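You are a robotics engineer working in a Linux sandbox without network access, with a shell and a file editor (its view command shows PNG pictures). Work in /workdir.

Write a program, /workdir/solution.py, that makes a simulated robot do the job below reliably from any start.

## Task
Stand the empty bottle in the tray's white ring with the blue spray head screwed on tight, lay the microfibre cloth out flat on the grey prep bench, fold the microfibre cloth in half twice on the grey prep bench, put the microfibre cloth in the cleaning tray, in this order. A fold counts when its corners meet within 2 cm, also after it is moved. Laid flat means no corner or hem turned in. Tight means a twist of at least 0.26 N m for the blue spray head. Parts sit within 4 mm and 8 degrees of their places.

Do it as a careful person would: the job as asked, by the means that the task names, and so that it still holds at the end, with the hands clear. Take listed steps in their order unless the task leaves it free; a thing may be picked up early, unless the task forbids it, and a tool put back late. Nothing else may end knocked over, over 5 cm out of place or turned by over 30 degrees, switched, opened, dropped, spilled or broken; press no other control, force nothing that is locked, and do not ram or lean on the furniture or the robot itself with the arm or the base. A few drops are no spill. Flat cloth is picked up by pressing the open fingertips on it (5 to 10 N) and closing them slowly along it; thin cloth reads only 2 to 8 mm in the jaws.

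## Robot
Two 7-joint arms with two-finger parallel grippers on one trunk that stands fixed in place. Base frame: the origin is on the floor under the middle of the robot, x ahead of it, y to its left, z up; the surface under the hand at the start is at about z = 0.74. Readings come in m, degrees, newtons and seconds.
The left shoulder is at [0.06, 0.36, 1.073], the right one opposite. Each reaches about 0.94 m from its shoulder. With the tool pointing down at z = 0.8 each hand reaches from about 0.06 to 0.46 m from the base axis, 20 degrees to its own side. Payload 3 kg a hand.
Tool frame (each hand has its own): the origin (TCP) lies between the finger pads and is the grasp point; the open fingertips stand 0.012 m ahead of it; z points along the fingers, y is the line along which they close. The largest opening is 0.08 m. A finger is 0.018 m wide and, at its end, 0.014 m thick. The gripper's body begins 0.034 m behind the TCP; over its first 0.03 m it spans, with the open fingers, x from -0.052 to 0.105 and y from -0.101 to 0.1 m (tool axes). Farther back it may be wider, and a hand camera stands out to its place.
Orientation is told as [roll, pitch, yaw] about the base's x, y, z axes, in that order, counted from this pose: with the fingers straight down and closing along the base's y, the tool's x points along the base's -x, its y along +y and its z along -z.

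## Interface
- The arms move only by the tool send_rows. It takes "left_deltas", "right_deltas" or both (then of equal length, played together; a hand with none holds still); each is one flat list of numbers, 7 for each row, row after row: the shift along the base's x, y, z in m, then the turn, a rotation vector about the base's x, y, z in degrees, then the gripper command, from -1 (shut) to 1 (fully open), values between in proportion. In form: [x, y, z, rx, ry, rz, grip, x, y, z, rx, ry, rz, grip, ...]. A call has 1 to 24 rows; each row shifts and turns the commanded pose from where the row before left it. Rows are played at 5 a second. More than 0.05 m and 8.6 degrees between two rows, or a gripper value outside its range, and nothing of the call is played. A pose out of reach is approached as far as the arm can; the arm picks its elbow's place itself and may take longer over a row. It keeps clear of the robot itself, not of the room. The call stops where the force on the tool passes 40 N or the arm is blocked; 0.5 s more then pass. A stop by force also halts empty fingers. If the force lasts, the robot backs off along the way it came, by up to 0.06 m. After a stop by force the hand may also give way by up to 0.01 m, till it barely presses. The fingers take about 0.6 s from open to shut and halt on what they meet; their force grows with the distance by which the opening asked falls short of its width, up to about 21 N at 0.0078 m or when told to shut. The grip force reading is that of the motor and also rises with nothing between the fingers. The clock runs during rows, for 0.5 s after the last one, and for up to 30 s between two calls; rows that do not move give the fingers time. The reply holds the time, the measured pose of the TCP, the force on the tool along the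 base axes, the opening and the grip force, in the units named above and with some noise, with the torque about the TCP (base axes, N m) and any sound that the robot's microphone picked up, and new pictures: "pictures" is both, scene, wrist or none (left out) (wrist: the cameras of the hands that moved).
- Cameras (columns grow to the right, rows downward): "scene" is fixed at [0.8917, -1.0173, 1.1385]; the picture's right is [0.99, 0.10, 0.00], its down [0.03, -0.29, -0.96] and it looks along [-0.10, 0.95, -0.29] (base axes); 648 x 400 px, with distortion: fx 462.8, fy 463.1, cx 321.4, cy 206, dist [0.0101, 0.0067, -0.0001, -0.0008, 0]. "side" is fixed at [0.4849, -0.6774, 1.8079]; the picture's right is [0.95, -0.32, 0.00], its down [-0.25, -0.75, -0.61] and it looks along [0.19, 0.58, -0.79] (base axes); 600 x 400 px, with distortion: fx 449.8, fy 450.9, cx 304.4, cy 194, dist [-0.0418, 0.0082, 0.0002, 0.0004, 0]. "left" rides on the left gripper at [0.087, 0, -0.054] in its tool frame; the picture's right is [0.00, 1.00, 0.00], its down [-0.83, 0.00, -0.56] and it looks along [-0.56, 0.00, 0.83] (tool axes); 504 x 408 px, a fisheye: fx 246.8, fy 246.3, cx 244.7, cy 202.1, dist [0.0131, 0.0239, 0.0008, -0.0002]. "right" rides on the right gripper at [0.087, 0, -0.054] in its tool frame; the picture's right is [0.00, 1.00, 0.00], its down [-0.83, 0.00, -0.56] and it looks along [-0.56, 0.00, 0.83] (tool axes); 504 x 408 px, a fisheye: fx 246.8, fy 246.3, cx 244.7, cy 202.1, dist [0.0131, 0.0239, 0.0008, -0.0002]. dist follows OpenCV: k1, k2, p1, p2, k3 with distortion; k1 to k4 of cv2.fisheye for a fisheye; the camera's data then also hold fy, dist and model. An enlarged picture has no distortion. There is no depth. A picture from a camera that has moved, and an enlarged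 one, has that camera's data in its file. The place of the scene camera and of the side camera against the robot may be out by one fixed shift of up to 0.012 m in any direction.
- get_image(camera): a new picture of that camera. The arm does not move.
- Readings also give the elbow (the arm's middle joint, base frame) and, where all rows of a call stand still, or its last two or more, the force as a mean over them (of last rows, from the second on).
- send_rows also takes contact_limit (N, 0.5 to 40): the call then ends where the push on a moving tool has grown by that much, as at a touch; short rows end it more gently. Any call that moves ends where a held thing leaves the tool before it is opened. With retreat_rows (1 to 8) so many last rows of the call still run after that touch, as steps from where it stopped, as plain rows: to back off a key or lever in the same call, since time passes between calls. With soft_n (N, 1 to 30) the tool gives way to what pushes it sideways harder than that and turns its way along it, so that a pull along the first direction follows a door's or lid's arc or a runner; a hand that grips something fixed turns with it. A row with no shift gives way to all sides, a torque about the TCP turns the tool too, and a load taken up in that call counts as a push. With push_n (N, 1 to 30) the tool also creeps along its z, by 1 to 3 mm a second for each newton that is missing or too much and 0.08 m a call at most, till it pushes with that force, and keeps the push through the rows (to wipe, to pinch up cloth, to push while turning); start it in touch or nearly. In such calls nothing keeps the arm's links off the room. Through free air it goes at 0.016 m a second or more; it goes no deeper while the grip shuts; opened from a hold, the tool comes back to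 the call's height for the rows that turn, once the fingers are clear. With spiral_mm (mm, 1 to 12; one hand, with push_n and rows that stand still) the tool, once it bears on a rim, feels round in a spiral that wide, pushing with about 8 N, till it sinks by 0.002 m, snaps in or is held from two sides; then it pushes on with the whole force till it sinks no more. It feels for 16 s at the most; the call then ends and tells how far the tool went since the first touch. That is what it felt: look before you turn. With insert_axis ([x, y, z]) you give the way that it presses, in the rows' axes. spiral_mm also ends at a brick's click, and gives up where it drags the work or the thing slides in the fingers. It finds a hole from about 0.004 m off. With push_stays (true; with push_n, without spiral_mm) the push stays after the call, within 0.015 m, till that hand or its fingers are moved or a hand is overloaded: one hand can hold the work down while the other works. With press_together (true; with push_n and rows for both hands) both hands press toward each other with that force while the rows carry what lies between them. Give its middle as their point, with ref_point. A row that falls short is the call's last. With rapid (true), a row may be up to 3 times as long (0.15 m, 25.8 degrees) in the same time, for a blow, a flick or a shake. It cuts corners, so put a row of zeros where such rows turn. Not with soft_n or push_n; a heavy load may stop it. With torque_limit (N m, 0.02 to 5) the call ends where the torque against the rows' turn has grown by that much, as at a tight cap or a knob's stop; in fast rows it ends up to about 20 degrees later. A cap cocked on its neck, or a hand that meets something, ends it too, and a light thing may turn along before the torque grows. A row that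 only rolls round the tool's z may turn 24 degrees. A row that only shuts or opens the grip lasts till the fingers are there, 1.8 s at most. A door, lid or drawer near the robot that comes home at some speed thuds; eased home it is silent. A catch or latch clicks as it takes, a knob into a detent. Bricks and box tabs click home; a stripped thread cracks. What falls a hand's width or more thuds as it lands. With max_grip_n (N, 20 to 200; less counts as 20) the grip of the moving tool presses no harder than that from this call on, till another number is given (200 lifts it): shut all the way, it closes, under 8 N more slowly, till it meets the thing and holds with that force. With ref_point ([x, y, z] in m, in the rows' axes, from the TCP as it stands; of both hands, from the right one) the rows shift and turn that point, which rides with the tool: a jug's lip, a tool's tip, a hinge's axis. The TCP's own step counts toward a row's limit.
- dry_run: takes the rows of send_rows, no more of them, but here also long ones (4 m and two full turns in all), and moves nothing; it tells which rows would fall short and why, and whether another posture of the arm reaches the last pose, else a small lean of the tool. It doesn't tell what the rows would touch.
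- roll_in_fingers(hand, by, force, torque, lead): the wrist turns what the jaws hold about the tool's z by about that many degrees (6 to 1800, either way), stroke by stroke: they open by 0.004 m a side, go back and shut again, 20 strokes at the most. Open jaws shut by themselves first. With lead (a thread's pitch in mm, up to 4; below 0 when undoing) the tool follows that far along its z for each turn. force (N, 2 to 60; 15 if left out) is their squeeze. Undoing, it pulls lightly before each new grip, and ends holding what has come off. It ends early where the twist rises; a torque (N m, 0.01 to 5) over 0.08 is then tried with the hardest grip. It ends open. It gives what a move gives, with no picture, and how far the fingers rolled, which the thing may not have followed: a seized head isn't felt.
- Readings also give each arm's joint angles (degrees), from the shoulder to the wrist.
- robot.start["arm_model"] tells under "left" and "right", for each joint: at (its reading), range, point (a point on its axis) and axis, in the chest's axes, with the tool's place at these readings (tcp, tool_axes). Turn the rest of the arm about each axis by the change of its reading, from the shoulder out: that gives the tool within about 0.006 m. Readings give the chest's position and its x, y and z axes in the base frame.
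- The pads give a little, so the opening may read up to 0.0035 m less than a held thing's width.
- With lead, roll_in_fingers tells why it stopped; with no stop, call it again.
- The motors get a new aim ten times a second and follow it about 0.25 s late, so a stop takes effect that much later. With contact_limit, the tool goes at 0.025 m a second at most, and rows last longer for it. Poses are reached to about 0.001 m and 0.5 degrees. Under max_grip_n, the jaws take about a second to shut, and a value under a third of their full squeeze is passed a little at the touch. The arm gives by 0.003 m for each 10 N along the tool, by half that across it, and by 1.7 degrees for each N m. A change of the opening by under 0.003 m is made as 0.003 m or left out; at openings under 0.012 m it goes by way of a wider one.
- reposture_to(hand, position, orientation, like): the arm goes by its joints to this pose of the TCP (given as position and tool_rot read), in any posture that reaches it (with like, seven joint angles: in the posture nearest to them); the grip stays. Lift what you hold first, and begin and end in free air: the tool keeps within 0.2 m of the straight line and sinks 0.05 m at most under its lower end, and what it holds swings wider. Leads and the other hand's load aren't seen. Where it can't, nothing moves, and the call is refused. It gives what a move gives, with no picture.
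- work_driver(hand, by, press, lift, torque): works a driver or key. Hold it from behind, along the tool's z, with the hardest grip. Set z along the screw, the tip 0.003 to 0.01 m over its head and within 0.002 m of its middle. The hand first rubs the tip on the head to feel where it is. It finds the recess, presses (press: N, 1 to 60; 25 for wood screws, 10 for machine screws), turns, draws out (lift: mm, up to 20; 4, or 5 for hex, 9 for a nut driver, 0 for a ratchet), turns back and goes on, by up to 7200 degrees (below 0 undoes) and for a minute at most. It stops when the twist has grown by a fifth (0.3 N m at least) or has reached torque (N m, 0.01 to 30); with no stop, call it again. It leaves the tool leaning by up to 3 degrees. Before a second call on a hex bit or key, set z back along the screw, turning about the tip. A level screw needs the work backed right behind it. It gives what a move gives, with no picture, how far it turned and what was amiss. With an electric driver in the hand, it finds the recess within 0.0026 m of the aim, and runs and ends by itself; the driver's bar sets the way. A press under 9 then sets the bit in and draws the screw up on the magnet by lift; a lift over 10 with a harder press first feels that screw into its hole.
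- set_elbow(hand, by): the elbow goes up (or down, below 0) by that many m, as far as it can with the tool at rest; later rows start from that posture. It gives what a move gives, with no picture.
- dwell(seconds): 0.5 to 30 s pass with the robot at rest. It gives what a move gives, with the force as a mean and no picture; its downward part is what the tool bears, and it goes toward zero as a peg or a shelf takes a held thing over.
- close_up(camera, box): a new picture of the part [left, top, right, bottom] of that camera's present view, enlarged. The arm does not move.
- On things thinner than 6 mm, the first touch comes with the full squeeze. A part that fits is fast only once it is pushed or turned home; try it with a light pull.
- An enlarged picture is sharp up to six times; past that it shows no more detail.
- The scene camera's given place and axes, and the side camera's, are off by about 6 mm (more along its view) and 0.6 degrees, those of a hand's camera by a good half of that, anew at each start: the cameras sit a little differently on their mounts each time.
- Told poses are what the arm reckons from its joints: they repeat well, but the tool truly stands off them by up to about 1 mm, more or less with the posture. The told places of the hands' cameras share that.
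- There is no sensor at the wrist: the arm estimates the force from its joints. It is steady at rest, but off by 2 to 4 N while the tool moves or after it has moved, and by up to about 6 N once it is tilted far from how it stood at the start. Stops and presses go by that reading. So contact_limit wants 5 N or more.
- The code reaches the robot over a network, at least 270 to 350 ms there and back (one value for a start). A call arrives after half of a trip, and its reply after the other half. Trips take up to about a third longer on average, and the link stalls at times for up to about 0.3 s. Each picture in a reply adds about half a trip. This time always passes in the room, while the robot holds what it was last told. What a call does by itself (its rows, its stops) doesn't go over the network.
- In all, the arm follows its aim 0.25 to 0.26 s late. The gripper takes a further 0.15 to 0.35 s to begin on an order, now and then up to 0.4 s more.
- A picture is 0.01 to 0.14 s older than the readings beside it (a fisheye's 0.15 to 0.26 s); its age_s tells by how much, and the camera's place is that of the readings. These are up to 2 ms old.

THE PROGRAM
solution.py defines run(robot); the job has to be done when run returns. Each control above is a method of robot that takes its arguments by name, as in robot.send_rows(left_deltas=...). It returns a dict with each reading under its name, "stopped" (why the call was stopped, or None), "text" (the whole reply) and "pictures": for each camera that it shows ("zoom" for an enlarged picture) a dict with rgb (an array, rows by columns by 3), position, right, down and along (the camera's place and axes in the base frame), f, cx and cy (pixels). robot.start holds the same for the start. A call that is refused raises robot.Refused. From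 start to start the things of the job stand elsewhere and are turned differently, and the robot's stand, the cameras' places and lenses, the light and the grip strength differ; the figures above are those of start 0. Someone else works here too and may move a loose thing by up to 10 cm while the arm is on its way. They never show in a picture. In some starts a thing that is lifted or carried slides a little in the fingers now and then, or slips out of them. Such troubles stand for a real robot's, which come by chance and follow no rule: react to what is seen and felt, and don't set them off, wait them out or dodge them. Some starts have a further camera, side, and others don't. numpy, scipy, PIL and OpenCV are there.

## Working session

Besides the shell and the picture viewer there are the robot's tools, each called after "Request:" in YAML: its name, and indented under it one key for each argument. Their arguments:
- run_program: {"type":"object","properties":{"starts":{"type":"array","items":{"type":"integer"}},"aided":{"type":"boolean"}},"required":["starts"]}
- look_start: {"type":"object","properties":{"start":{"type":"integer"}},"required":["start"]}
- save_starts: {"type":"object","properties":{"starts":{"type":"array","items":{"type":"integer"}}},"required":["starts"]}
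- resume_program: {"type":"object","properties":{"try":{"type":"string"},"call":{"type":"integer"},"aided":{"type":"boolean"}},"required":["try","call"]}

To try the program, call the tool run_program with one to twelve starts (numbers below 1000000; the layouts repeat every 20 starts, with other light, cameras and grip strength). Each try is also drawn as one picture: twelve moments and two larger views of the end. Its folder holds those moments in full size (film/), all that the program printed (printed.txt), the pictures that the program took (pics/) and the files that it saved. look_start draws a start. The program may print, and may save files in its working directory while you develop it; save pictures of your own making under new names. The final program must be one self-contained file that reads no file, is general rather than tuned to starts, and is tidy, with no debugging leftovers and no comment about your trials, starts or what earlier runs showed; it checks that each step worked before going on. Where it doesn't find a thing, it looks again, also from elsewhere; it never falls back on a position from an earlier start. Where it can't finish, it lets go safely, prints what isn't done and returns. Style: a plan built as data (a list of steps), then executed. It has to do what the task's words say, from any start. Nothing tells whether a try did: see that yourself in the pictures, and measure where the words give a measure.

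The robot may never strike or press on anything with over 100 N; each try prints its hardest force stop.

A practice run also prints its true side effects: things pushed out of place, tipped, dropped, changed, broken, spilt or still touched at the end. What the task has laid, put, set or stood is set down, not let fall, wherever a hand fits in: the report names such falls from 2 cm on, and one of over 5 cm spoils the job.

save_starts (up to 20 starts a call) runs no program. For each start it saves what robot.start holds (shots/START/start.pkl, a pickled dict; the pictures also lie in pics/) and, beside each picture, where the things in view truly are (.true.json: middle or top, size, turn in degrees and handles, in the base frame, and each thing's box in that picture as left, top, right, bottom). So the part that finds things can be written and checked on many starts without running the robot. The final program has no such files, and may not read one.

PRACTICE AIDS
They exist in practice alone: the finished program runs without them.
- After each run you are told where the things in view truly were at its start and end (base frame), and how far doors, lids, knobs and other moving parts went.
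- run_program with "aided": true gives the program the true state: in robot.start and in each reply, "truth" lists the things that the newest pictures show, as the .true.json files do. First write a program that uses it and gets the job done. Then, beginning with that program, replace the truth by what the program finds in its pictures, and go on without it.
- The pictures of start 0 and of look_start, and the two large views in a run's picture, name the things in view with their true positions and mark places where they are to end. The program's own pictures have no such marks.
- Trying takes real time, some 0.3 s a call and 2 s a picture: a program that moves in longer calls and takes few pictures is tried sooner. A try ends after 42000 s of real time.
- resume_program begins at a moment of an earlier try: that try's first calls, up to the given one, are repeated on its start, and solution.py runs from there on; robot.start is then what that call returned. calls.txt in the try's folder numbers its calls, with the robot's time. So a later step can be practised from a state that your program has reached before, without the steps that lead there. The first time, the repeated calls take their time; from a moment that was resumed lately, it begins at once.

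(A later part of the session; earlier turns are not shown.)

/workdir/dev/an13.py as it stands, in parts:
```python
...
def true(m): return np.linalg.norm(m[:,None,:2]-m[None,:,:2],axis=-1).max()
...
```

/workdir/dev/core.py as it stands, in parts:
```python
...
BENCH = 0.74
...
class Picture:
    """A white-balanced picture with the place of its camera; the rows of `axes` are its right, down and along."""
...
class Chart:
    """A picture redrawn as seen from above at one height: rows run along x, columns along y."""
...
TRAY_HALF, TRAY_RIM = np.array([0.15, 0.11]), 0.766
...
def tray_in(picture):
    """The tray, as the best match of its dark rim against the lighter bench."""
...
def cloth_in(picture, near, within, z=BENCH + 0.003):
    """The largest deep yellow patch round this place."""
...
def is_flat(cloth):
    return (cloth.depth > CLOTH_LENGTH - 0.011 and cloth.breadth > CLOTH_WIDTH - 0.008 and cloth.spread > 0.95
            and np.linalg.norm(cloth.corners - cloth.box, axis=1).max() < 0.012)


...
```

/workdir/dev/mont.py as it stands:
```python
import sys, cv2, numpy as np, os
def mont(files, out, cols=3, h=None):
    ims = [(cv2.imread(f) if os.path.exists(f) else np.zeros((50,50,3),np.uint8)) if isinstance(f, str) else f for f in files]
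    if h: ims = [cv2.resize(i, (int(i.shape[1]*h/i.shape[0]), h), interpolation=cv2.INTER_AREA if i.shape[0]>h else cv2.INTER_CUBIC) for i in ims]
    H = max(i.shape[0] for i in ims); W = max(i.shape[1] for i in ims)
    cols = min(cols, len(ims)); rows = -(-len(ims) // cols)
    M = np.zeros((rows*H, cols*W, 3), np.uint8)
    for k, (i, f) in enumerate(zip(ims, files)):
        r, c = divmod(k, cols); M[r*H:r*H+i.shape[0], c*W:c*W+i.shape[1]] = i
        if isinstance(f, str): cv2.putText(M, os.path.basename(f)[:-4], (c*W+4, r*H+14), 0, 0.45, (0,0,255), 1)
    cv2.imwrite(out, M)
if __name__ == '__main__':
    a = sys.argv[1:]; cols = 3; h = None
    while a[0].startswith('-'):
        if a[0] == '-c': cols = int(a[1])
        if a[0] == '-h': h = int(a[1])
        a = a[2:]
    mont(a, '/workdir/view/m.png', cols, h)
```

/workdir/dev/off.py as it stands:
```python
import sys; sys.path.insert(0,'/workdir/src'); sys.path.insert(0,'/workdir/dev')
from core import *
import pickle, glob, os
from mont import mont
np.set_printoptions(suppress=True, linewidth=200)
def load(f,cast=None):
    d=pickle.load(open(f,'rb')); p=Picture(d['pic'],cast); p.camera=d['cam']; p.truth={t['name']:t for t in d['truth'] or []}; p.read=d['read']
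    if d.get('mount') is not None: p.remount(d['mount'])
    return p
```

Request:
run_program:
  starts: [312,313,314,315,316,317,318,319,320,322,324,326]

```text
start 312: the program ran to its end; ended at 1063 s after 427 calls; force stops 1, the hardest at 52 N; side effects: none; picture: runs/054_start312/film.png
truly, at the start (base frame, m): empty spray bottle middle [0.569, 0.06, 0.822], turned -91.0 degrees; blue spray head middle [0.586, -0.066, 0.844], turned -111.0 degrees; microfibre cloth middle [0.379, -0.143, 0.761], its own corners [[0.336, -0.037, 0.747], [0.357, -0.18, 0.742], [0.337, -0.129, 0.804], [0.458, -0.043, 0.742]], 30% lying open; grey prep bench top [0.615, 0.2, 0.74], turned -90.0 degrees; kit tray top [0.393, 0.51, 0.744], turned -90.0 degrees; new spray trigger middle [0.593, -0.049, 0.902], turned to -0.0 degrees (shut 0.0, open 22.0); steel stand middle [0.584, -0.072, 0.816], turned -111.0 degrees
truly, at the end (base frame, m): empty spray bottle middle [0.533, 0.549, 0.826], turned -69.0 degrees; blue spray head middle [0.539, 0.549, 0.86], turned -180.0 degrees; microfibre cloth middle [0.403, 0.545, 0.753], its own corners [[0.48, 0.479, 0.746], [0.47, 0.469, 0.749], [0.472, 0.471, 0.756], [0.471, 0.481, 0.758]], 27% lying open; grey prep bench top [0.615, 0.2, 0.74], turned -90.0 degrees; kit tray top [0.393, 0.51, 0.744], turned -90.0 degrees; new spray trigger middle [0.558, 0.549, 0.918], turned to -0.0 degrees (shut 0.0, open 22.0); cleaning tray middle [0.425, 0.51, 0.753], turned -90.0 degrees; steel stand middle [0.584, -0.072, 0.816], turned -111.0 degrees
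truly, parts that move: new spray trigger turns from 0 (shut) to 22 (open) degrees: -0 at the start, -0 to -0 on the way, -0 at the end
Could not fold the cloth in half again: corners of the cloth lie 18 mm apart
Could not lay the cloth out flat: the cloth is not where it was
Could not lay the cloth out flat: stopped in row 3 (left hand): the held thing left the tool; the commanded pose is now the measured one
Done.

start 313: the program ran to its end; ended at 520 s after 231 calls; force stops 0; side effects: none; picture: runs/054_start313/film.png
truly, at the start (base frame, m): empty spray bottle middle [0.588, -0.02, 0.822], turned -98.0 degrees; blue spray head middle [0.588, -0.13, 0.844], turned -63.0 degrees; microfibre cloth middle [0.429, -0.243, 0.761], its own corners [[0.386, -0.137, 0.747], [0.407, -0.28, 0.742], [0.387, -0.229, 0.804], [0.508, -0.143, 0.742]], 30% lying open; grey prep bench top [0.665, 0.1, 0.74], turned -90.0 degrees; kit tray top [0.443, 0.41, 0.744], turned -90.0 degrees; new spray trigger middle [0.579, -0.113, 0.902], turned to -0.0 degrees (shut 0.0, open 22.0); steel stand middle [0.591, -0.136, 0.816], turned -63.0 degrees; cleaning tray middle [0.475, 0.41, 0.753], turned -90.0 degrees
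truly, at the end (base frame, m): empty spray bottle middle [0.584, 0.449, 0.826], turned 51.0 degrees; blue spray head middle [0.578, 0.449, 0.86], turned 0.0 degrees; microfibre cloth middle [0.453, 0.447, 0.754], its own corners [[0.527, 0.38, 0.75], [0.529, 0.385, 0.746], [0.531, 0.394, 0.759], [0.531, 0.377, 0.753]], 26% lying open; grey prep bench top [0.665, 0.1, 0.74], turned -90.0 degrees; kit tray top [0.443, 0.41, 0.744], turned -90.0 degrees; new spray trigger middle [0.559, 0.449, 0.918], turned to -0.0 degrees (shut 0.0, open 22.0); cleaning tray middle [0.475, 0.41, 0.753], turned -90.0 degrees; steel stand middle [0.591, -0.136, 0.816], turned -63.0 degrees
truly, parts that move: new spray trigger turns from 0 (shut) to 22 (open) degrees: -0 at the start, -0 to -0 on the way, -0 at the end
Could not lay the cloth out flat: the cloth is not where it was
Done.

start 314: the program ran to its end; ended at 445 s after 204 calls; force stops 0; side effects: none; picture: runs/054_start314/film.png
truly, at the start (base frame, m): empty spray bottle middle [0.549, 0.023, 0.822], turned -85.0 degrees; blue spray head middle [0.577, -0.067, 0.844], turned -94.0 degrees; microfibre cloth middle [0.379, -0.193, 0.761], its own corners [[0.336, -0.087, 0.747], [0.357, -0.23, 0.742], [0.337, -0.179, 0.804], [0.458, -0.093, 0.742]], 30% lying open; grey prep bench top [0.615, 0.15, 0.74], turned -90.0 degrees; kit tray top [0.393, 0.46, 0.744], turned -90.0 degrees; new spray trigger middle [0.578, -0.048, 0.902], turned to -0.0 degrees (shut 0.0, open 22.0); steel stand middle [0.577, -0.073, 0.816], turned -94.0 degrees
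truly, at the end (base frame, m): empty spray bottle middle [0.533, 0.5, 0.826], turned -82.0 degrees; blue spray head middle [0.539, 0.5, 0.86], turned -180.0 degrees; microfibre cloth middle [0.397, 0.492, 0.754], its own corners [[0.472, 0.434, 0.752], [0.476, 0.435, 0.746], [0.482, 0.443, 0.759], [0.48, 0.429, 0.753]], 27% lying open; grey prep bench top [0.615, 0.15, 0.74], turned -90.0 degrees; kit tray top [0.393, 0.46, 0.744], turned -90.0 degrees; new spray trigger middle [0.558, 0.5, 0.918], turned to -0.0 degrees (shut 0.0, open 22.0); cleaning tray middle [0.425, 0.46, 0.753], turned -90.0 degrees; steel stand middle [0.577, -0.073, 0.816], turned -94.0 degrees
truly, parts that move: new spray trigger turns from 0 (shut) to 22 (open) degrees: -0 at the start, -0 to -0 on the way, -0 at the end
Done.

start 315: the program ran to its end; ended at 425 s after 203 calls; force stops 1, the hardest at 40 N; side effects: none; picture: runs/054_start315/film.png
truly, at the start (base frame, m): empty spray bottle middle [0.637, -0.012, 0.822], turned -104.0 degrees; blue spray head middle [0.589, -0.13, 0.844], turned -95.0 degrees; microfibre cloth middle [0.429, -0.243, 0.761], its own corners [[0.386, -0.137, 0.747], [0.407, -0.28, 0.742], [0.387, -0.229, 0.804], [0.508, -0.143, 0.742]], 30% lying open; grey prep bench top [0.665, 0.1, 0.74], turned -90.0 degrees; kit tray top [0.443, 0.41, 0.744], turned -90.0 degrees; new spray trigger middle [0.591, -0.111, 0.902], turned to -0.0 degrees (shut 0.0, open 22.0); steel stand middle [0.589, -0.136, 0.816], turned -95.0 degrees; cleaning tray middle [0.475, 0.41, 0.753], turned -90.0 degrees
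truly, at the end (base frame, m): empty spray bottle middle [0.584, 0.45, 0.826], turned -99.0 degrees; blue spray head middle [0.59, 0.451, 0.86], turned -180.0 degrees; microfibre cloth middle [0.45, 0.447, 0.753], its own corners [[0.526, 0.385, 0.749], [0.527, 0.389, 0.746], [0.534, 0.397, 0.761], [0.535, 0.382, 0.754]], 27% lying open; grey prep bench top [0.665, 0.1, 0.74], turned -90.0 degrees; kit tray top [0.443, 0.41, 0.744], turned -90.0 degrees; new spray trigger middle [0.609, 0.451, 0.918], turned to -0.0 degrees (shut 0.0, open 22.0); cleaning tray middle [0.475, 0.41, 0.753], turned -90.0 degrees; steel stand middle [0.589, -0.136, 0.816], turned -95.0 degrees
truly, parts that move: new spray trigger turns from 0 (shut) to 22 (open) degrees: -0 at the start, -0 to -0 on the way, -0 at the end
Done.

start 316: the program ran to its end; ended at 459 s after 204 calls; force stops 0; side effects: none; picture: runs/054_start316/film.png
truly, at the start (base frame, m): empty spray bottle middle [0.569, 0.05, 0.822], turned -80.0 degrees; blue spray head middle [0.574, -0.064, 0.844], turned -71.0 degrees; microfibre cloth middle [0.379, -0.143, 0.761], its own corners [[0.336, -0.037, 0.747], [0.357, -0.18, 0.742], [0.337, -0.129, 0.804], [0.458, -0.043, 0.742]], 30% lying open; grey prep bench top [0.615, 0.2, 0.74], turned -90.0 degrees; kit tray top [0.393, 0.51, 0.744], turned -90.0 degrees; new spray trigger middle [0.568, -0.046, 0.902], turned to -0.0 degrees (shut 0.0, open 22.0); steel stand middle [0.576, -0.07, 0.816], turned -71.0 degrees
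truly, at the end (base frame, m): empty spray bottle middle [0.532, 0.549, 0.826], turned -99.0 degrees; blue spray head middle [0.538, 0.549, 0.86], turned 180.0 degrees; microfibre cloth middle [0.398, 0.537, 0.754], its own corners [[0.465, 0.469, 0.75], [0.472, 0.473, 0.746], [0.479, 0.478, 0.761], [0.472, 0.463, 0.753]], 27% lying open; grey prep bench top [0.615, 0.2, 0.74], turned -90.0 degrees; kit tray top [0.393, 0.51, 0.744], turned -90.0 degrees; new spray trigger middle [0.557, 0.549, 0.918], turned to -0.0 degrees (shut 0.0, open 22.0); cleaning tray middle [0.425, 0.51, 0.753], turned -90.0 degrees; steel stand middle [0.576, -0.07, 0.816], turned -71.0 degrees
truly, parts that move: new spray trigger turns from 0 (shut) to 22 (open) degrees: -0 at the start, -0 to -0 on the way, -0 at the end
Done.

start 317: the program ran to its end; ended at 499 s after 222 calls; force stops 0; side effects: none; picture: runs/054_start317/film.png
truly, at the start (base frame, m): empty spray bottle middle [0.569, -0.005, 0.822], turned -88.0 degrees; blue spray head middle [0.542, -0.154, 0.844], turned -108.0 degrees; microfibre cloth middle [0.379, -0.243, 0.761], its own corners [[0.336, -0.137, 0.747], [0.357, -0.28, 0.742], [0.337, -0.229, 0.804], [0.458, -0.143, 0.742]], 30% lying open; grey prep bench top [0.615, 0.1, 0.74], turned -90.0 degrees; kit tray top [0.393, 0.41, 0.744], turned -90.0 degrees; new spray trigger middle [0.548, -0.136, 0.902], turned to -0.0 degrees (shut 0.0, open 22.0); steel stand middle [0.54, -0.16, 0.816], turned -108.0 degrees
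truly, at the end (base frame, m): empty spray bottle middle [0.532, 0.449, 0.826], turned -72.0 degrees; blue spray head middle [0.538, 0.449, 0.86], turned 180.0 degrees; microfibre cloth middle [0.399, 0.447, 0.754], its own corners [[0.473, 0.385, 0.746], [0.465, 0.378, 0.748], [0.478, 0.376, 0.75], [0.476, 0.389, 0.755]], 26% lying open; grey prep bench top [0.615, 0.1, 0.74], turned -90.0 degrees; kit tray top [0.393, 0.41, 0.744], turned -90.0 degrees; new spray trigger middle [0.557, 0.449, 0.918], turned to -0.0 degrees (shut 0.0, open 22.0); cleaning tray middle [0.425, 0.41, 0.753], turned -90.0 degrees; steel stand middle [0.54, -0.16, 0.816], turned -108.0 degrees
truly, parts that move: new spray trigger turns from 0 (shut) to 22 (open) degrees: -0 at the start, -0 to -0 on the way, -0 at the end
Done.

start 318: the program ran to its end; ended at 448 s after 198 calls; force stops 0; side effects: none; picture: runs/054_start318/film.png
truly, at the start (base frame, m): empty spray bottle middle [0.56, 0.034, 0.822], turned -100.0 degrees; blue spray head middle [0.544, -0.109, 0.844], turned -82.0 degrees; microfibre cloth middle [0.379, -0.193, 0.761], its own corners [[0.336, -0.087, 0.747], [0.357, -0.23, 0.742], [0.337, -0.179, 0.804], [0.458, -0.093, 0.742]], 30% lying open; grey prep bench top [0.615, 0.15, 0.74], turned -90.0 degrees; kit tray top [0.393, 0.46, 0.744], turned -90.0 degrees; new spray trigger middle [0.542, -0.09, 0.902], turned to -0.0 degrees (shut 0.0, open 22.0); steel stand middle [0.545, -0.115, 0.816], turned -82.0 degrees
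truly, at the end (base frame, m): empty spray bottle middle [0.533, 0.499, 0.826], turned -108.0 degrees; blue spray head middle [0.539, 0.499, 0.86], turned -180.0 degrees; microfibre cloth middle [0.402, 0.498, 0.754], its own corners [[0.469, 0.428, 0.751], [0.477, 0.429, 0.746], [0.477, 0.437, 0.76], [0.471, 0.424, 0.756]], 26% lying open; grey prep bench top [0.615, 0.15, 0.74], turned -90.0 degrees; kit tray top [0.393, 0.46, 0.744], turned -90.0 degrees; new spray trigger middle [0.558, 0.499, 0.918], turned to -0.0 degrees (shut 0.0, open 22.0); cleaning tray middle [0.425, 0.46, 0.753], turned -90.0 degrees; steel stand middle [0.545, -0.115, 0.816], turned -82.0 degrees
truly, parts that move: new spray trigger turns from 0 (shut) to 22 (open) degrees: -0 at the start, -0 to -0 on the way, -0 at the end
Done.

start 319: the program ran to its end; ended at 461 s after 215 calls; force stops 1, the hardest at 51 N; side effects: none; picture: runs/054_start319/film.png
truly, at the start (base frame, m): empty spray bottle middle [0.592, 0.142, 0.822], turned -110.0 degrees; blue spray head middle [0.574, 0.029, 0.844], turned -121.0 degrees; microfibre cloth middle [0.429, -0.093, 0.761], its own corners [[0.386, 0.013, 0.747], [0.407, -0.13, 0.742], [0.387, -0.079, 0.804], [0.508, 0.007, 0.742]], 30% lying open; grey prep bench top [0.665, 0.25, 0.74], turned -90.0 degrees; kit tray top [0.443, 0.56, 0.744], turned -90.0 degrees; new spray trigger middle [0.584, 0.045, 0.902], turned to -0.0 degrees (shut 0.0, open 22.0); steel stand middle [0.571, 0.024, 0.816], turned -121.0 degrees
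truly, at the end (base frame, m): empty spray bottle middle [0.583, 0.599, 0.826], turned -79.0 degrees; blue spray head middle [0.589, 0.599, 0.86], turned -180.0 degrees; microfibre cloth middle [0.455, 0.584, 0.753], its own corners [[0.53, 0.517, 0.749], [0.532, 0.524, 0.746], [0.53, 0.531, 0.761], [0.536, 0.519, 0.749]], 27% lying open; grey prep bench top [0.665, 0.25, 0.74], turned -90.0 degrees; kit tray top [0.443, 0.56, 0.744], turned -90.0 degrees; new spray trigger middle [0.608, 0.599, 0.918], turned to -0.0 degrees (shut 0.0, open 22.0); cleaning tray middle [0.475, 0.56, 0.753], turned -90.0 degrees
truly, parts that move: new spray trigger turns from 0 (shut) to 22 (open) degrees: -0 at the start, -0 to -0 on the way, -0 at the end
Done.

start 320: the program ran to its end; ended at 460 s after 209 calls; force stops 0; side effects: none; picture: runs/054_start320/film.png
truly, at the start (base frame, m): empty spray bottle middle [0.653, -0.015, 0.822], turned -89.0 degrees; blue spray head middle [0.617, -0.112, 0.844], turned -78.0 degrees; microfibre cloth middle [0.479, -0.193, 0.761], its own corners [[0.436, -0.087, 0.747], [0.457, -0.23, 0.742], [0.437, -0.179, 0.804], [0.558, -0.093, 0.742]], 30% lying open; grey prep bench top [0.715, 0.15, 0.74], turned -90.0 degrees; kit tray top [0.493, 0.46, 0.744], turned -90.0 degrees; new spray trigger middle [0.613, -0.093, 0.902], turned to -0.0 degrees (shut 0.0, open 22.0); steel stand middle [0.618, -0.118, 0.816], turned -78.0 degrees
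truly, at the end (base frame, m): empty spray bottle middle [0.633, 0.501, 0.826], turned 73.0 degrees; blue spray head middle [0.627, 0.501, 0.86], turned 0.0 degrees; microfibre cloth middle [0.5, 0.493, 0.754], its own corners [[0.571, 0.433, 0.749], [0.578, 0.44, 0.746], [0.582, 0.435, 0.758], [0.583, 0.423, 0.751]], 27% lying open; grey prep bench top [0.715, 0.15, 0.74], turned -90.0 degrees; kit tray top [0.493, 0.46, 0.744], turned -90.0 degrees; new spray trigger middle [0.607, 0.501, 0.918], turned to -0.0 degrees (shut 0.0, open 22.0); cleaning tray middle [0.525, 0.46, 0.753], turned -90.0 degrees; steel stand middle [0.618, -0.118, 0.816], turned -78.0 degrees
truly, parts that move: new spray trigger turns from 0 (shut) to 22 (open) degrees: -0 at the start, -0 to -0 on the way, -0 at the end
Done.

start 322: the program ran to its end; ended at 1348 s after 543 calls; force stops 0; side effects: none; picture: runs/054_start322/film.png
truly, at the start (base frame, m): empty spray bottle middle [0.721, 0.084, 0.822], turned -57.0 degrees; blue spray head middle [0.739, -0.025, 0.844], turned -77.0 degrees; microfibre cloth middle [0.529, -0.143, 0.761], its own corners [[0.486, -0.037, 0.747], [0.507, -0.18, 0.742], [0.487, -0.129, 0.804], [0.608, -0.043, 0.742]], 30% lying open; grey prep bench top [0.765, 0.2, 0.74], turned -90.0 degrees; kit tray top [0.543, 0.51, 0.744], turned -90.0 degrees; new spray trigger middle [0.734, -0.007, 0.902], turned to -0.0 degrees (shut 0.0, open 22.0); steel stand middle [0.74, -0.031, 0.816], turned -77.0 degrees; cleaning tray middle [0.575, 0.51, 0.753], turned -90.0 degrees
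truly, at the end (base frame, m): empty spray bottle middle [0.683, 0.549, 0.826], turned -70.0 degrees; blue spray head middle [0.689, 0.549, 0.86], turned -180.0 degrees; microfibre cloth middle [0.548, 0.54, 0.754], its own corners [[0.63, 0.477, 0.757], [0.629, 0.489, 0.757], [0.628, 0.481, 0.746], [0.62, 0.479, 0.754]], 27% lying open; grey prep bench top [0.765, 0.2, 0.74], turned -90.0 degrees; kit tray top [0.543, 0.51, 0.744], turned -90.0 degrees; new spray trigger middle [0.708, 0.549, 0.918], turned to -0.0 degrees (shut 0.0, open 22.0); cleaning tray middle [0.575, 0.51, 0.753], turned -90.0 degrees
truly, parts that move: new spray trigger turns from 0 (shut) to 22 (open) degrees: -0 at the start, -0 to -0 on the way, -0 at the end
Could not fold the cloth in half: corners of the cloth lie 20 mm apart
Could not put the cloth in the tray: corners of the cloth lie 28 mm apart
Could not fold the cloth in half again: corners of the cloth lie 20 mm apart
Done.

start 324: the program ran to its end; ended at 499 s after 225 calls; force stops 0; side effects: none; picture: runs/054_start324/film.png
truly, at the start (base frame, m): empty spray bottle middle [0.633, 0.015, 0.822], turned -91.0 degrees; blue spray head middle [0.632, -0.105, 0.844], turned -104.0 degrees; microfibre cloth middle [0.429, -0.193, 0.761], its own corners [[0.386, -0.087, 0.747], [0.407, -0.23, 0.742], [0.387, -0.179, 0.804], [0.508, -0.093, 0.742]], 30% lying open; grey prep bench top [0.665, 0.15, 0.74], turned -90.0 degrees; kit tray top [0.443, 0.46, 0.744], turned -90.0 degrees; new spray trigger middle [0.637, -0.086, 0.902], turned to -0.0 degrees (shut 0.0, open 22.0); steel stand middle [0.631, -0.11, 0.816], turned -104.0 degrees
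truly, at the end (base frame, m): empty spray bottle middle [0.583, 0.499, 0.826], turned -75.0 degrees; blue spray head middle [0.589, 0.499, 0.86], turned -180.0 degrees; microfibre cloth middle [0.456, 0.497, 0.754], its own corners [[0.538, 0.433, 0.754], [0.535, 0.445, 0.757], [0.538, 0.44, 0.746], [0.528, 0.432, 0.749]], 26% lying open; grey prep bench top [0.665, 0.15, 0.74], turned -90.0 degrees; kit tray top [0.443, 0.46, 0.744], turned -90.0 degrees; new spray trigger middle [0.609, 0.499, 0.918], turned to -0.0 degrees (shut 0.0, open 22.0); cleaning tray middle [0.475, 0.46, 0.753], turned -90.0 degrees; steel stand middle [0.631, -0.11, 0.816], turned -104.0 degrees
truly, parts that move: new spray trigger turns from 0 (shut) to 22 (open) degrees: -0 at the start, -0 to -0 on the way, -0 at the end
Could not lay the cloth out flat: a hand would strike the stand or the bottle
Done.

start 326: the program ran to its end; ended at 461 s after 212 calls; force stops 0; side effects: none; picture: runs/054_start326/film.png
truly, at the start (base frame, m): empty spray bottle middle [0.538, -0.002, 0.822], turned -89.0 degrees; blue spray head middle [0.59, -0.098, 0.844], turned -120.0 degrees; microfibre cloth middle [0.379, -0.193, 0.761], its own corners [[0.336, -0.087, 0.747], [0.357, -0.23, 0.742], [0.337, -0.179, 0.804], [0.458, -0.093, 0.742]], 30% lying open; grey prep bench top [0.615, 0.15, 0.74], turned -90.0 degrees; kit tray top [0.393, 0.46, 0.744], turned -90.0 degrees; new spray trigger middle [0.6, -0.082, 0.902], turned to -0.0 degrees (shut 0.0, open 22.0); steel stand middle [0.587, -0.103, 0.816], turned -120.0 degrees
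truly, at the end (base frame, m): empty spray bottle middle [0.533, 0.499, 0.826], turned -60.0 degrees; blue spray head middle [0.539, 0.499, 0.86], turned -180.0 degrees; microfibre cloth middle [0.406, 0.487, 0.753], its own corners [[0.474, 0.415, 0.749], [0.479, 0.422, 0.746], [0.478, 0.424, 0.763], [0.479, 0.413, 0.751]], 27% lying open; grey prep bench top [0.615, 0.15, 0.74], turned -90.0 degrees; kit tray top [0.393, 0.46, 0.744], turned -90.0 degrees; new spray trigger middle [0.558, 0.499, 0.918], turned to -0.0 degrees (shut 0.0, open 22.0); cleaning tray middle [0.425, 0.46, 0.753], turned -90.0 degrees; steel stand middle [0.587, -0.103, 0.816], turned -120.0 degrees
truly, parts that move: new spray trigger turns from 0 (shut) to 22 (open) degrees: -0 at the start, -0 to -0 on the way, -0 at the end
Done.
```

```bash
cd /workdir; cmp solution.py sol_054.py && cmp solution.py runs/054_start326/solution.py && echo same; cat > dev/meas2.py <<'EOF'
import numpy as np
D={312:([[0.48,0.479,0.746],[0.47,0.469,0.749],[0.472,0.471,0.756],[0.471,0.481,0.758]],(0.533,0.549),(0.425,0.51)),
313:([[0.527,0.38,0.75],[0.529,0.385,0.746],[0.531,0.394,0.759],[0.531,0.377,0.753]],(0.584,0.449),(0.475,0.41)),
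314:([[0.472,0.434,0.752],[0.476,0.435,0.746],[0.482,0.443,0.759],[0.48,0.429,0.753]],(0.533,0.5),(0.425,0.46)),
315:([[0.526,0.385,0.749],[0.527,0.389,0.746],[0.534,0.397,0.761],[0.535,0.382,0.754]],(0.584,0.45),(0.475,0.41)),
316:([[0.465,0.469,0.75],[0.472,0.473,0.746],[0.479,0.478,0.761],[0.472,0.463,0.753]],(0.532,0.549),(0.425,0.51)),
317:([[0.473,0.385,0.746],[0.465,0.378,0.748],[0.478,0.376,0.75],[0.476,0.389,0.755]],(0.532,0.449),(0.425,0.41)),
318:([[0.469,0.428,0.751],[0.477,0.429,0.746],[0.477,0.437,0.76],[0.471,0.424,0.756]],(0.533,0.499),(0.425,0.46)),
319:([[0.53,0.517,0.749],[0.532,0.524,0.746],[0.53,0.531,0.761],[0.536,0.519,0.749]],(0.583,0.599),(0.475,0.56)),
320:([[0.571,0.433,0.749],[0.578,0.44,0.746],[0.582,0.435,0.758],[0.583,0.423,0.751]],(0.633,0.501),(0.525,0.46)),
322:([[0.63,0.477,0.757],[0.629,0.489,0.757],[0.628,0.481,0.746],[0.62,0.479,0.754]],(0.683,0.549),(0.575,0.51)),
324:([[0.538,0.433,0.754],[0.535,0.445,0.757],[0.538,0.44,0.746],[0.528,0.432,0.749]],(0.583,0.499),(0.475,0.46)),
326:([[0.474,0.415,0.749],[0.479,0.422,0.746],[0.478,0.424,0.763],[0.479,0.413,0.751]],(0.533,0.499),(0.425,0.46))}
for k,(c,b,t) in D.items():
    c=np.array(c)*1000; d=c[:,None]-c[None]; h=np.linalg.norm(d[...,:2],axis=-1); f=np.linalg.norm(d,axis=-1)
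    print(k,'all pairs: xy %.1f 3d %.1f'%(h.max(),f.max()),'ring %.1f'%(1000*np.linalg.norm(np.array(b)-t-[.108,.04])))
EOF
python dev/meas2.py; ls runs/054_start315/pics | tail -12; ls runs/054_start315/pics | wc -l
```

```text
same
312 all pairs: xy 14.1 3d 15.1 ring 1.0
313 all pairs: xy 17.0 3d 18.0 ring 1.4
314 all pairs: xy 14.1 3d 16.4 ring 0.0
315 all pairs: xy 15.0 3d 18.8 ring 1.0
316 all pairs: xy 16.6 3d 19.9 ring 1.4
317 all pairs: xy 15.6 3d 17.1 ring 1.4
318 all pairs: xy 14.3 3d 16.1 ring 1.0
319 all pairs: xy 14.0 3d 18.4 ring 1.0
320 all pairs: xy 17.7 3d 18.4 ring 1.0
322 all pairs: xy 13.5 3d 13.8 ring 1.0
324 all pairs: xy 14.8 3d 16.8 ring 1.0
326 all pairs: xy 11.0 3d 17.1 ring 1.0
222_left.json
222_left.png
226_left.json
226_left.png
229_left.json
229_left.png
235_left.json
235_left.png
237_left.json
237_left.png
239_zoom.json
239_zoom.png
160
```

View /workdir/runs/054_start312/film.png

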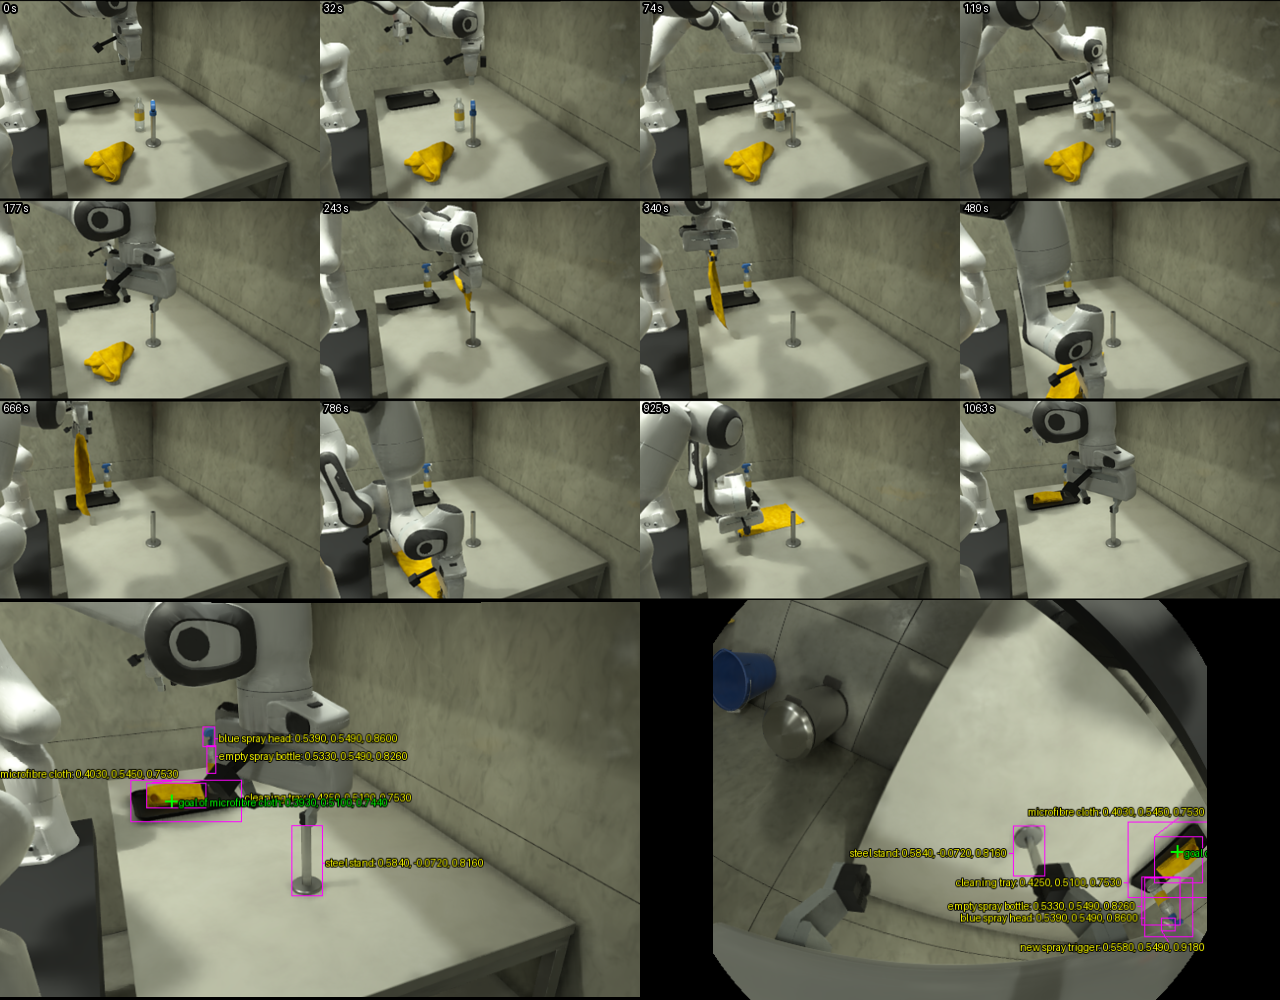

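```bash
cd /workdir/dev; cat ../runs/054_start315/pics/237_left.json | head -c 700; echo; cat > chk.py <<'EOF'
from off import *
import json
flat,tray=[],[]
for run in sorted(glob.glob('/workdir/runs/054_start*')):
    fs=sorted(f for f in glob.glob(run+'/pics/*.png') if f.endswith(('left.png','right.png')))
    def pic(f):
        d=json.load(open(f[:-4]+'.json')); d['rgb']=cv2.imread(f)[:,:,::-1].copy(); return Picture(d)
    def tile(p,mid,half,z):
        im=np.clip(Chart(p,mid-half,mid+half,z,2*half/320).rgb,0,255).astype(np.uint8)[:320,:320][::-1,::-1,::-1].copy()
        cv2.putText(im,run[-3:],(4,20),0,.7,(0,0,255),2); return im
    gotT=False
    for f in fs[::-1]:
        p=pic(f)
        if not gotT and p.position[2]>1.1 and (t:=tray_in(p)): tray.append(tile(p,t.middle,.19,TRAY_RIM)); gotT=True
        c=cloth_in(p,np.array([.55,.15]),.35)
        if c and c.whole and c.spread>.9 and p.position[2]>1.05:
            print(run[-3:],os.path.basename(f),'d%.0f b%.0f spread %.2f flat %s'%(c.depth*1000,c.breadth*1000,c.spread,is_flat(c))); flat.append(tile(p,c.middle,.2,BENCH)); break
for n,L in (('flat',flat),('tray',tray)):
    L+= [np.zeros((320,320,3),np.uint8)]*(12-len(L))
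    cv2.imwrite(f'/workdir/view/{n}.png',np.vstack([np.hstack(L[i:i+4]) for i in (0,4,8)]))
EOF
python chk.py
```

```text
{"position": [0.5286, 0.39, 1.0464], "right": [1.0, 0.0005, -0.0005], "down": [0.0006, -0.9554, 0.2954], "along": [-0.0003, -0.2954, -0.9554], "f": 246.8, "cx": 244.7, "cy": 202.1, "fy": 246.3, "dist": [0.0131, 0.0239, 0.0008, -0.0002], "model": "fisheye", "age_s": 0.177}
312 425_left.png d335 b257 spread 0.98 flat True
313 217_left.png d348 b265 spread 1.06 flat True
314 184_left.png d336 b256 spread 0.99 flat True
315 186_left.png d340 b260 spread 1.01 flat True
316 185_left.png d339 b260 spread 1.01 flat True
317 206_left.png d338 b258 spread 1.00 flat True
318 179_left.png d340 b259 spread 1.02 flat True
319 199_left.png d339 b258 spread 1.01 flat True
320 190_left.png d343 b262 spread 1.04 flat True
322 550_left.png d335 b257 spread 0.98 flat True
324 210_left.png d330 b254 spread 0.96 flat True
326 195_left.png d331 b253 spread 0.97 flat True
```

View /workdir/view/flat.png

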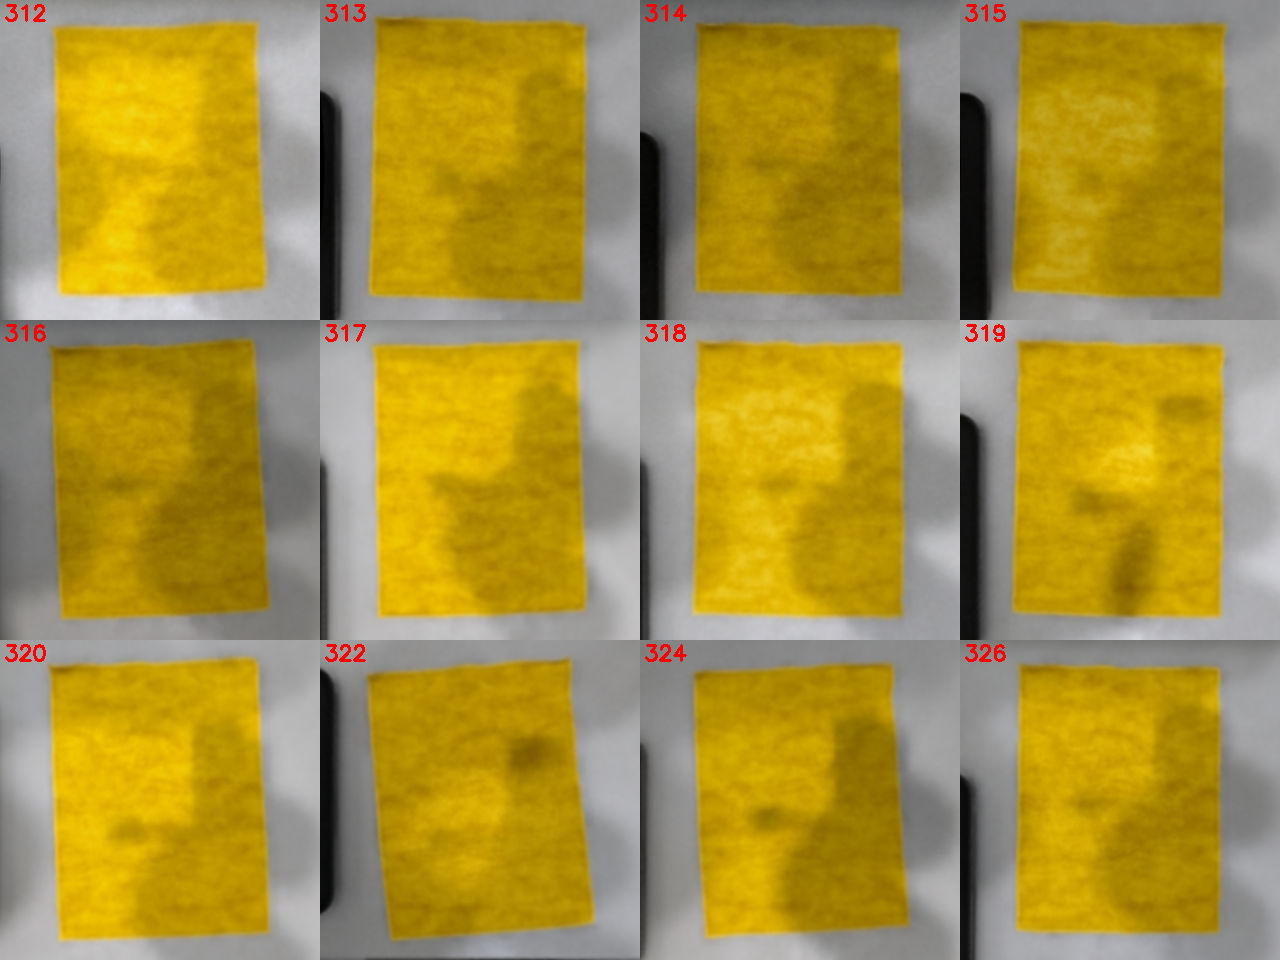

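View /workdir/view/tray.png

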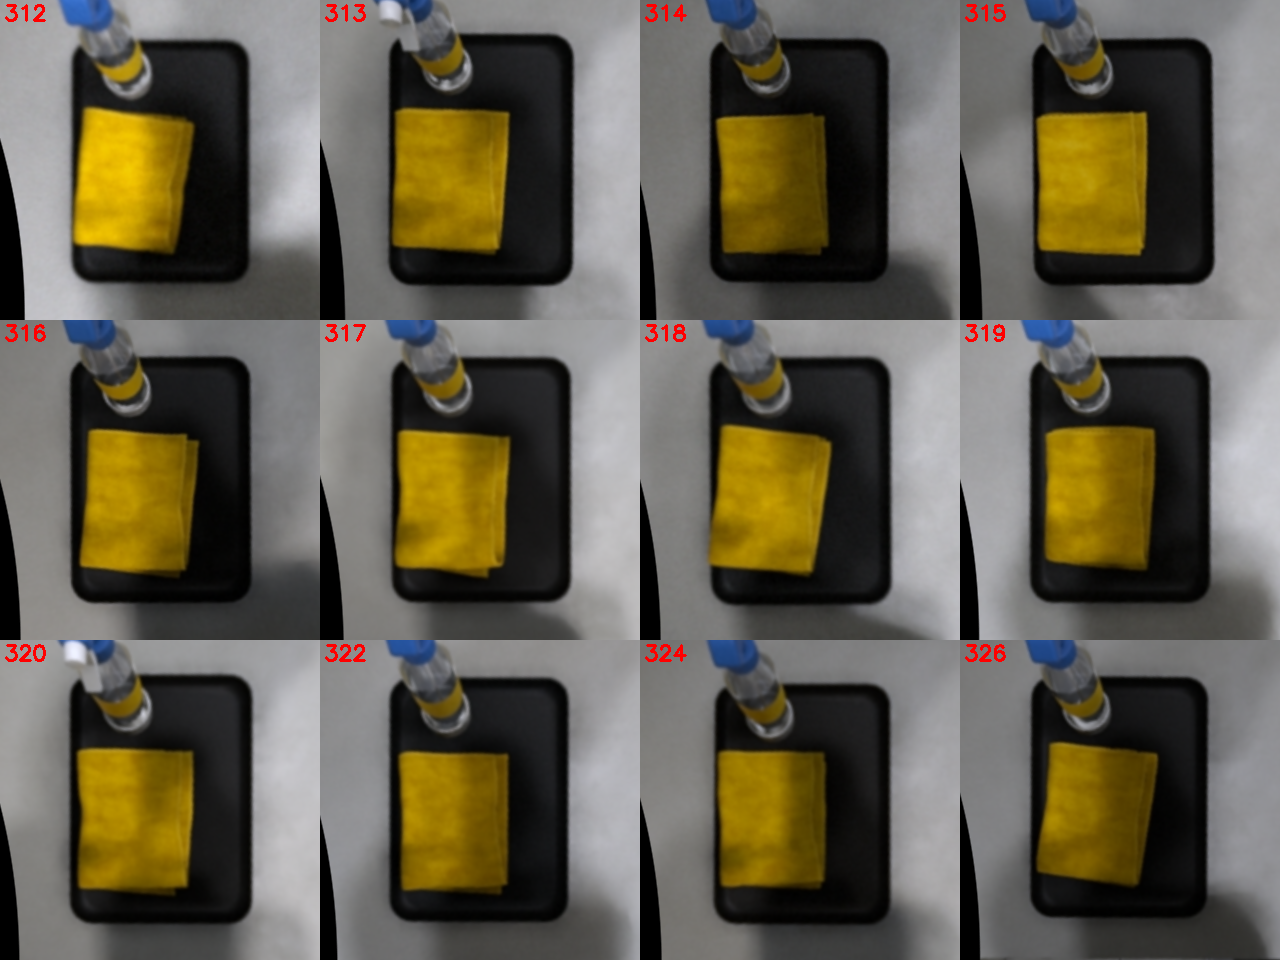

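```bash
cd /workdir/dev; python - <<'EOF'
import json,glob
seen=set()
for f in glob.glob('/workdir/shots/0/**/*.true.json',recursive=True):
    d=json.load(open(f)); d=d if isinstance(d,list) else d.get('things',d)
    for t in d:
        if 'tray' in t['name'] and t['name'] not in seen: seen.add(t['name']); print(t)
EOF
cat > chk2.py <<'EOF'
from off import *
import json
T={312:(.425,.51),313:(.475,.41),314:(.425,.46),315:(.475,.41),316:(.425,.51),317:(.425,.41),318:(.425,.46),319:(.475,.56),320:(.525,.46),322:(.575,.51),324:(.475,.46),326:(.425,.46)}
for n,t in T.items():
    fs=sorted(glob.glob(f'/workdir/runs/054_start{n}/pics/*left.png'))
    for f in fs[::-1]:
        d=json.load(open(f[:-4]+'.json')); d['rgb']=cv2.imread(f)[:,:,::-1].copy(); p=Picture(d)
        if p.position[2]>1.1 and (tr:=tray_in(p)):
            c=cloth_in(p,tr.middle,.3,0.76); o=c.outline-tr.middle
            m=cv2.fillPoly(np.zeros((400,400),np.uint8),[(o*1000+200).astype(np.int32)],1); yy,xx=np.nonzero(m)
            print(n,'x %4.0f..%4.0f  y %4.0f..%4.0f mm from the tray centre; share beyond y=100: %.1f%%'%(o[:,0].min()*1e3,o[:,0].max()*1e3,o[:,1].min()*1e3,o[:,1].max()*1e3,100*np.mean(yy-200>100))); break
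EOF
python chk2.py; cd ..; grep -n "#" solution.py | grep -v "# ----"; grep -n "print(\|open(\|^import\|^from" solution.py
```

```text
{'name': 'kit tray', 'top': [0.493, 0.46, 0.744], 'size': [0.2, 0.216], 'yaw': -90.0}
312 x -116..  65  y  -44.. 105 mm from the tray centre; share beyond y=100: 1.8%
313 x -117..  64  y  -38.. 108 mm from the tray centre; share beyond y=100: 4.0%
314 x -116..  57  y  -37.. 104 mm from the tray centre; share beyond y=100: 0.3%
315 x -117..  60  y  -35.. 102 mm from the tray centre; share beyond y=100: 0.5%
316 x -119..  63  y  -49..  99 mm from the tray centre; share beyond y=100: 0.0%
317 x -120..  62  y  -39.. 104 mm from the tray centre; share beyond y=100: 1.3%
318 x -119..  68  y  -41.. 110 mm from the tray centre; share beyond y=100: 3.0%
319 x -111..  67  y  -45..  92 mm from the tray centre; share beyond y=100: 0.0%
320 x -118..  64  y  -43.. 103 mm from the tray centre; share beyond y=100: 0.7%
322 x -116..  60  y  -37.. 101 mm from the tray centre; share beyond y=100: 0.1%
324 x -110..  62  y  -34.. 101 mm from the tray centre; share beyond y=100: 0.2%
326 x -107..  72  y  -48.. 103 mm from the tray centre; share beyond y=100: 0.3%
228:# The bottle's own origin is under its foot; these are heights over it.
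230:# The head's own origin is the point of its axis by which it is gripped, and its x points along the nozzle.
240:# What one picture shows of a thing: the pixels of its outline or rim.
243:# A corner of an outline, with its angle close to the point and farther from it.
439:        # The corners of the enclosing rectangle: near left, near right, far left, far right.
543:# A waypoint of one hand; what is None stays as it is. `step` is the longest shift of a row on the way to it.
545:# An upright obstacle.
550:# A wall shelf hangs over the back of the bench, this far behind its near edge.
553:# Points on the underside of a hand in its own axes: fingers, palm, the box on its back, camera and flange.
559:# The hand and the wrist behind it as balls: middles in the hand's axes, and radii.
814:# Pairs of places from which the left and the right hand look over the bench, with their pitch and yaw.
1290:# How a piece of cloth is pinched: how far inside its edge, how wide the fingers start, the height of the tool,
1291:# the push in newtons, the tilt that lets the outer finger down to the bench beside the edge, and a yaw to prefer.
1293:# Where it is pinched: a tip of its outline, the offset from there along the edge, and the way out over that edge.
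1303:# How far from its corners the cloth is held for a fold, by how much the upper layer is laid short and aside, and how
1304:# far it is turned. These offsets allow for the way the layers creep in the second fold and on the way to the tray.
1310:# Side by side the hands turn their cameras outward and need this much room between them.
1944:# After trouble in a step the hands let go, and the work goes on from the step named in `again_from`.
5:from collections import namedtuple
6:from contextlib import suppress
7:from itertools import islice, product
9:import cv2
10:import numpy as np
11:from scipy.optimize import least_squares
12:from scipy.spatial.transform import Rotation
1972:            print(f'Could not {step.what}: {trouble}')
1977:                print('Not done: ' + '; '.join(step.what for step in PLAN[index:]))
1980:    print('Not done well: ' + '; '.join(job.flaws) if job.flaws else 'Done.')
```

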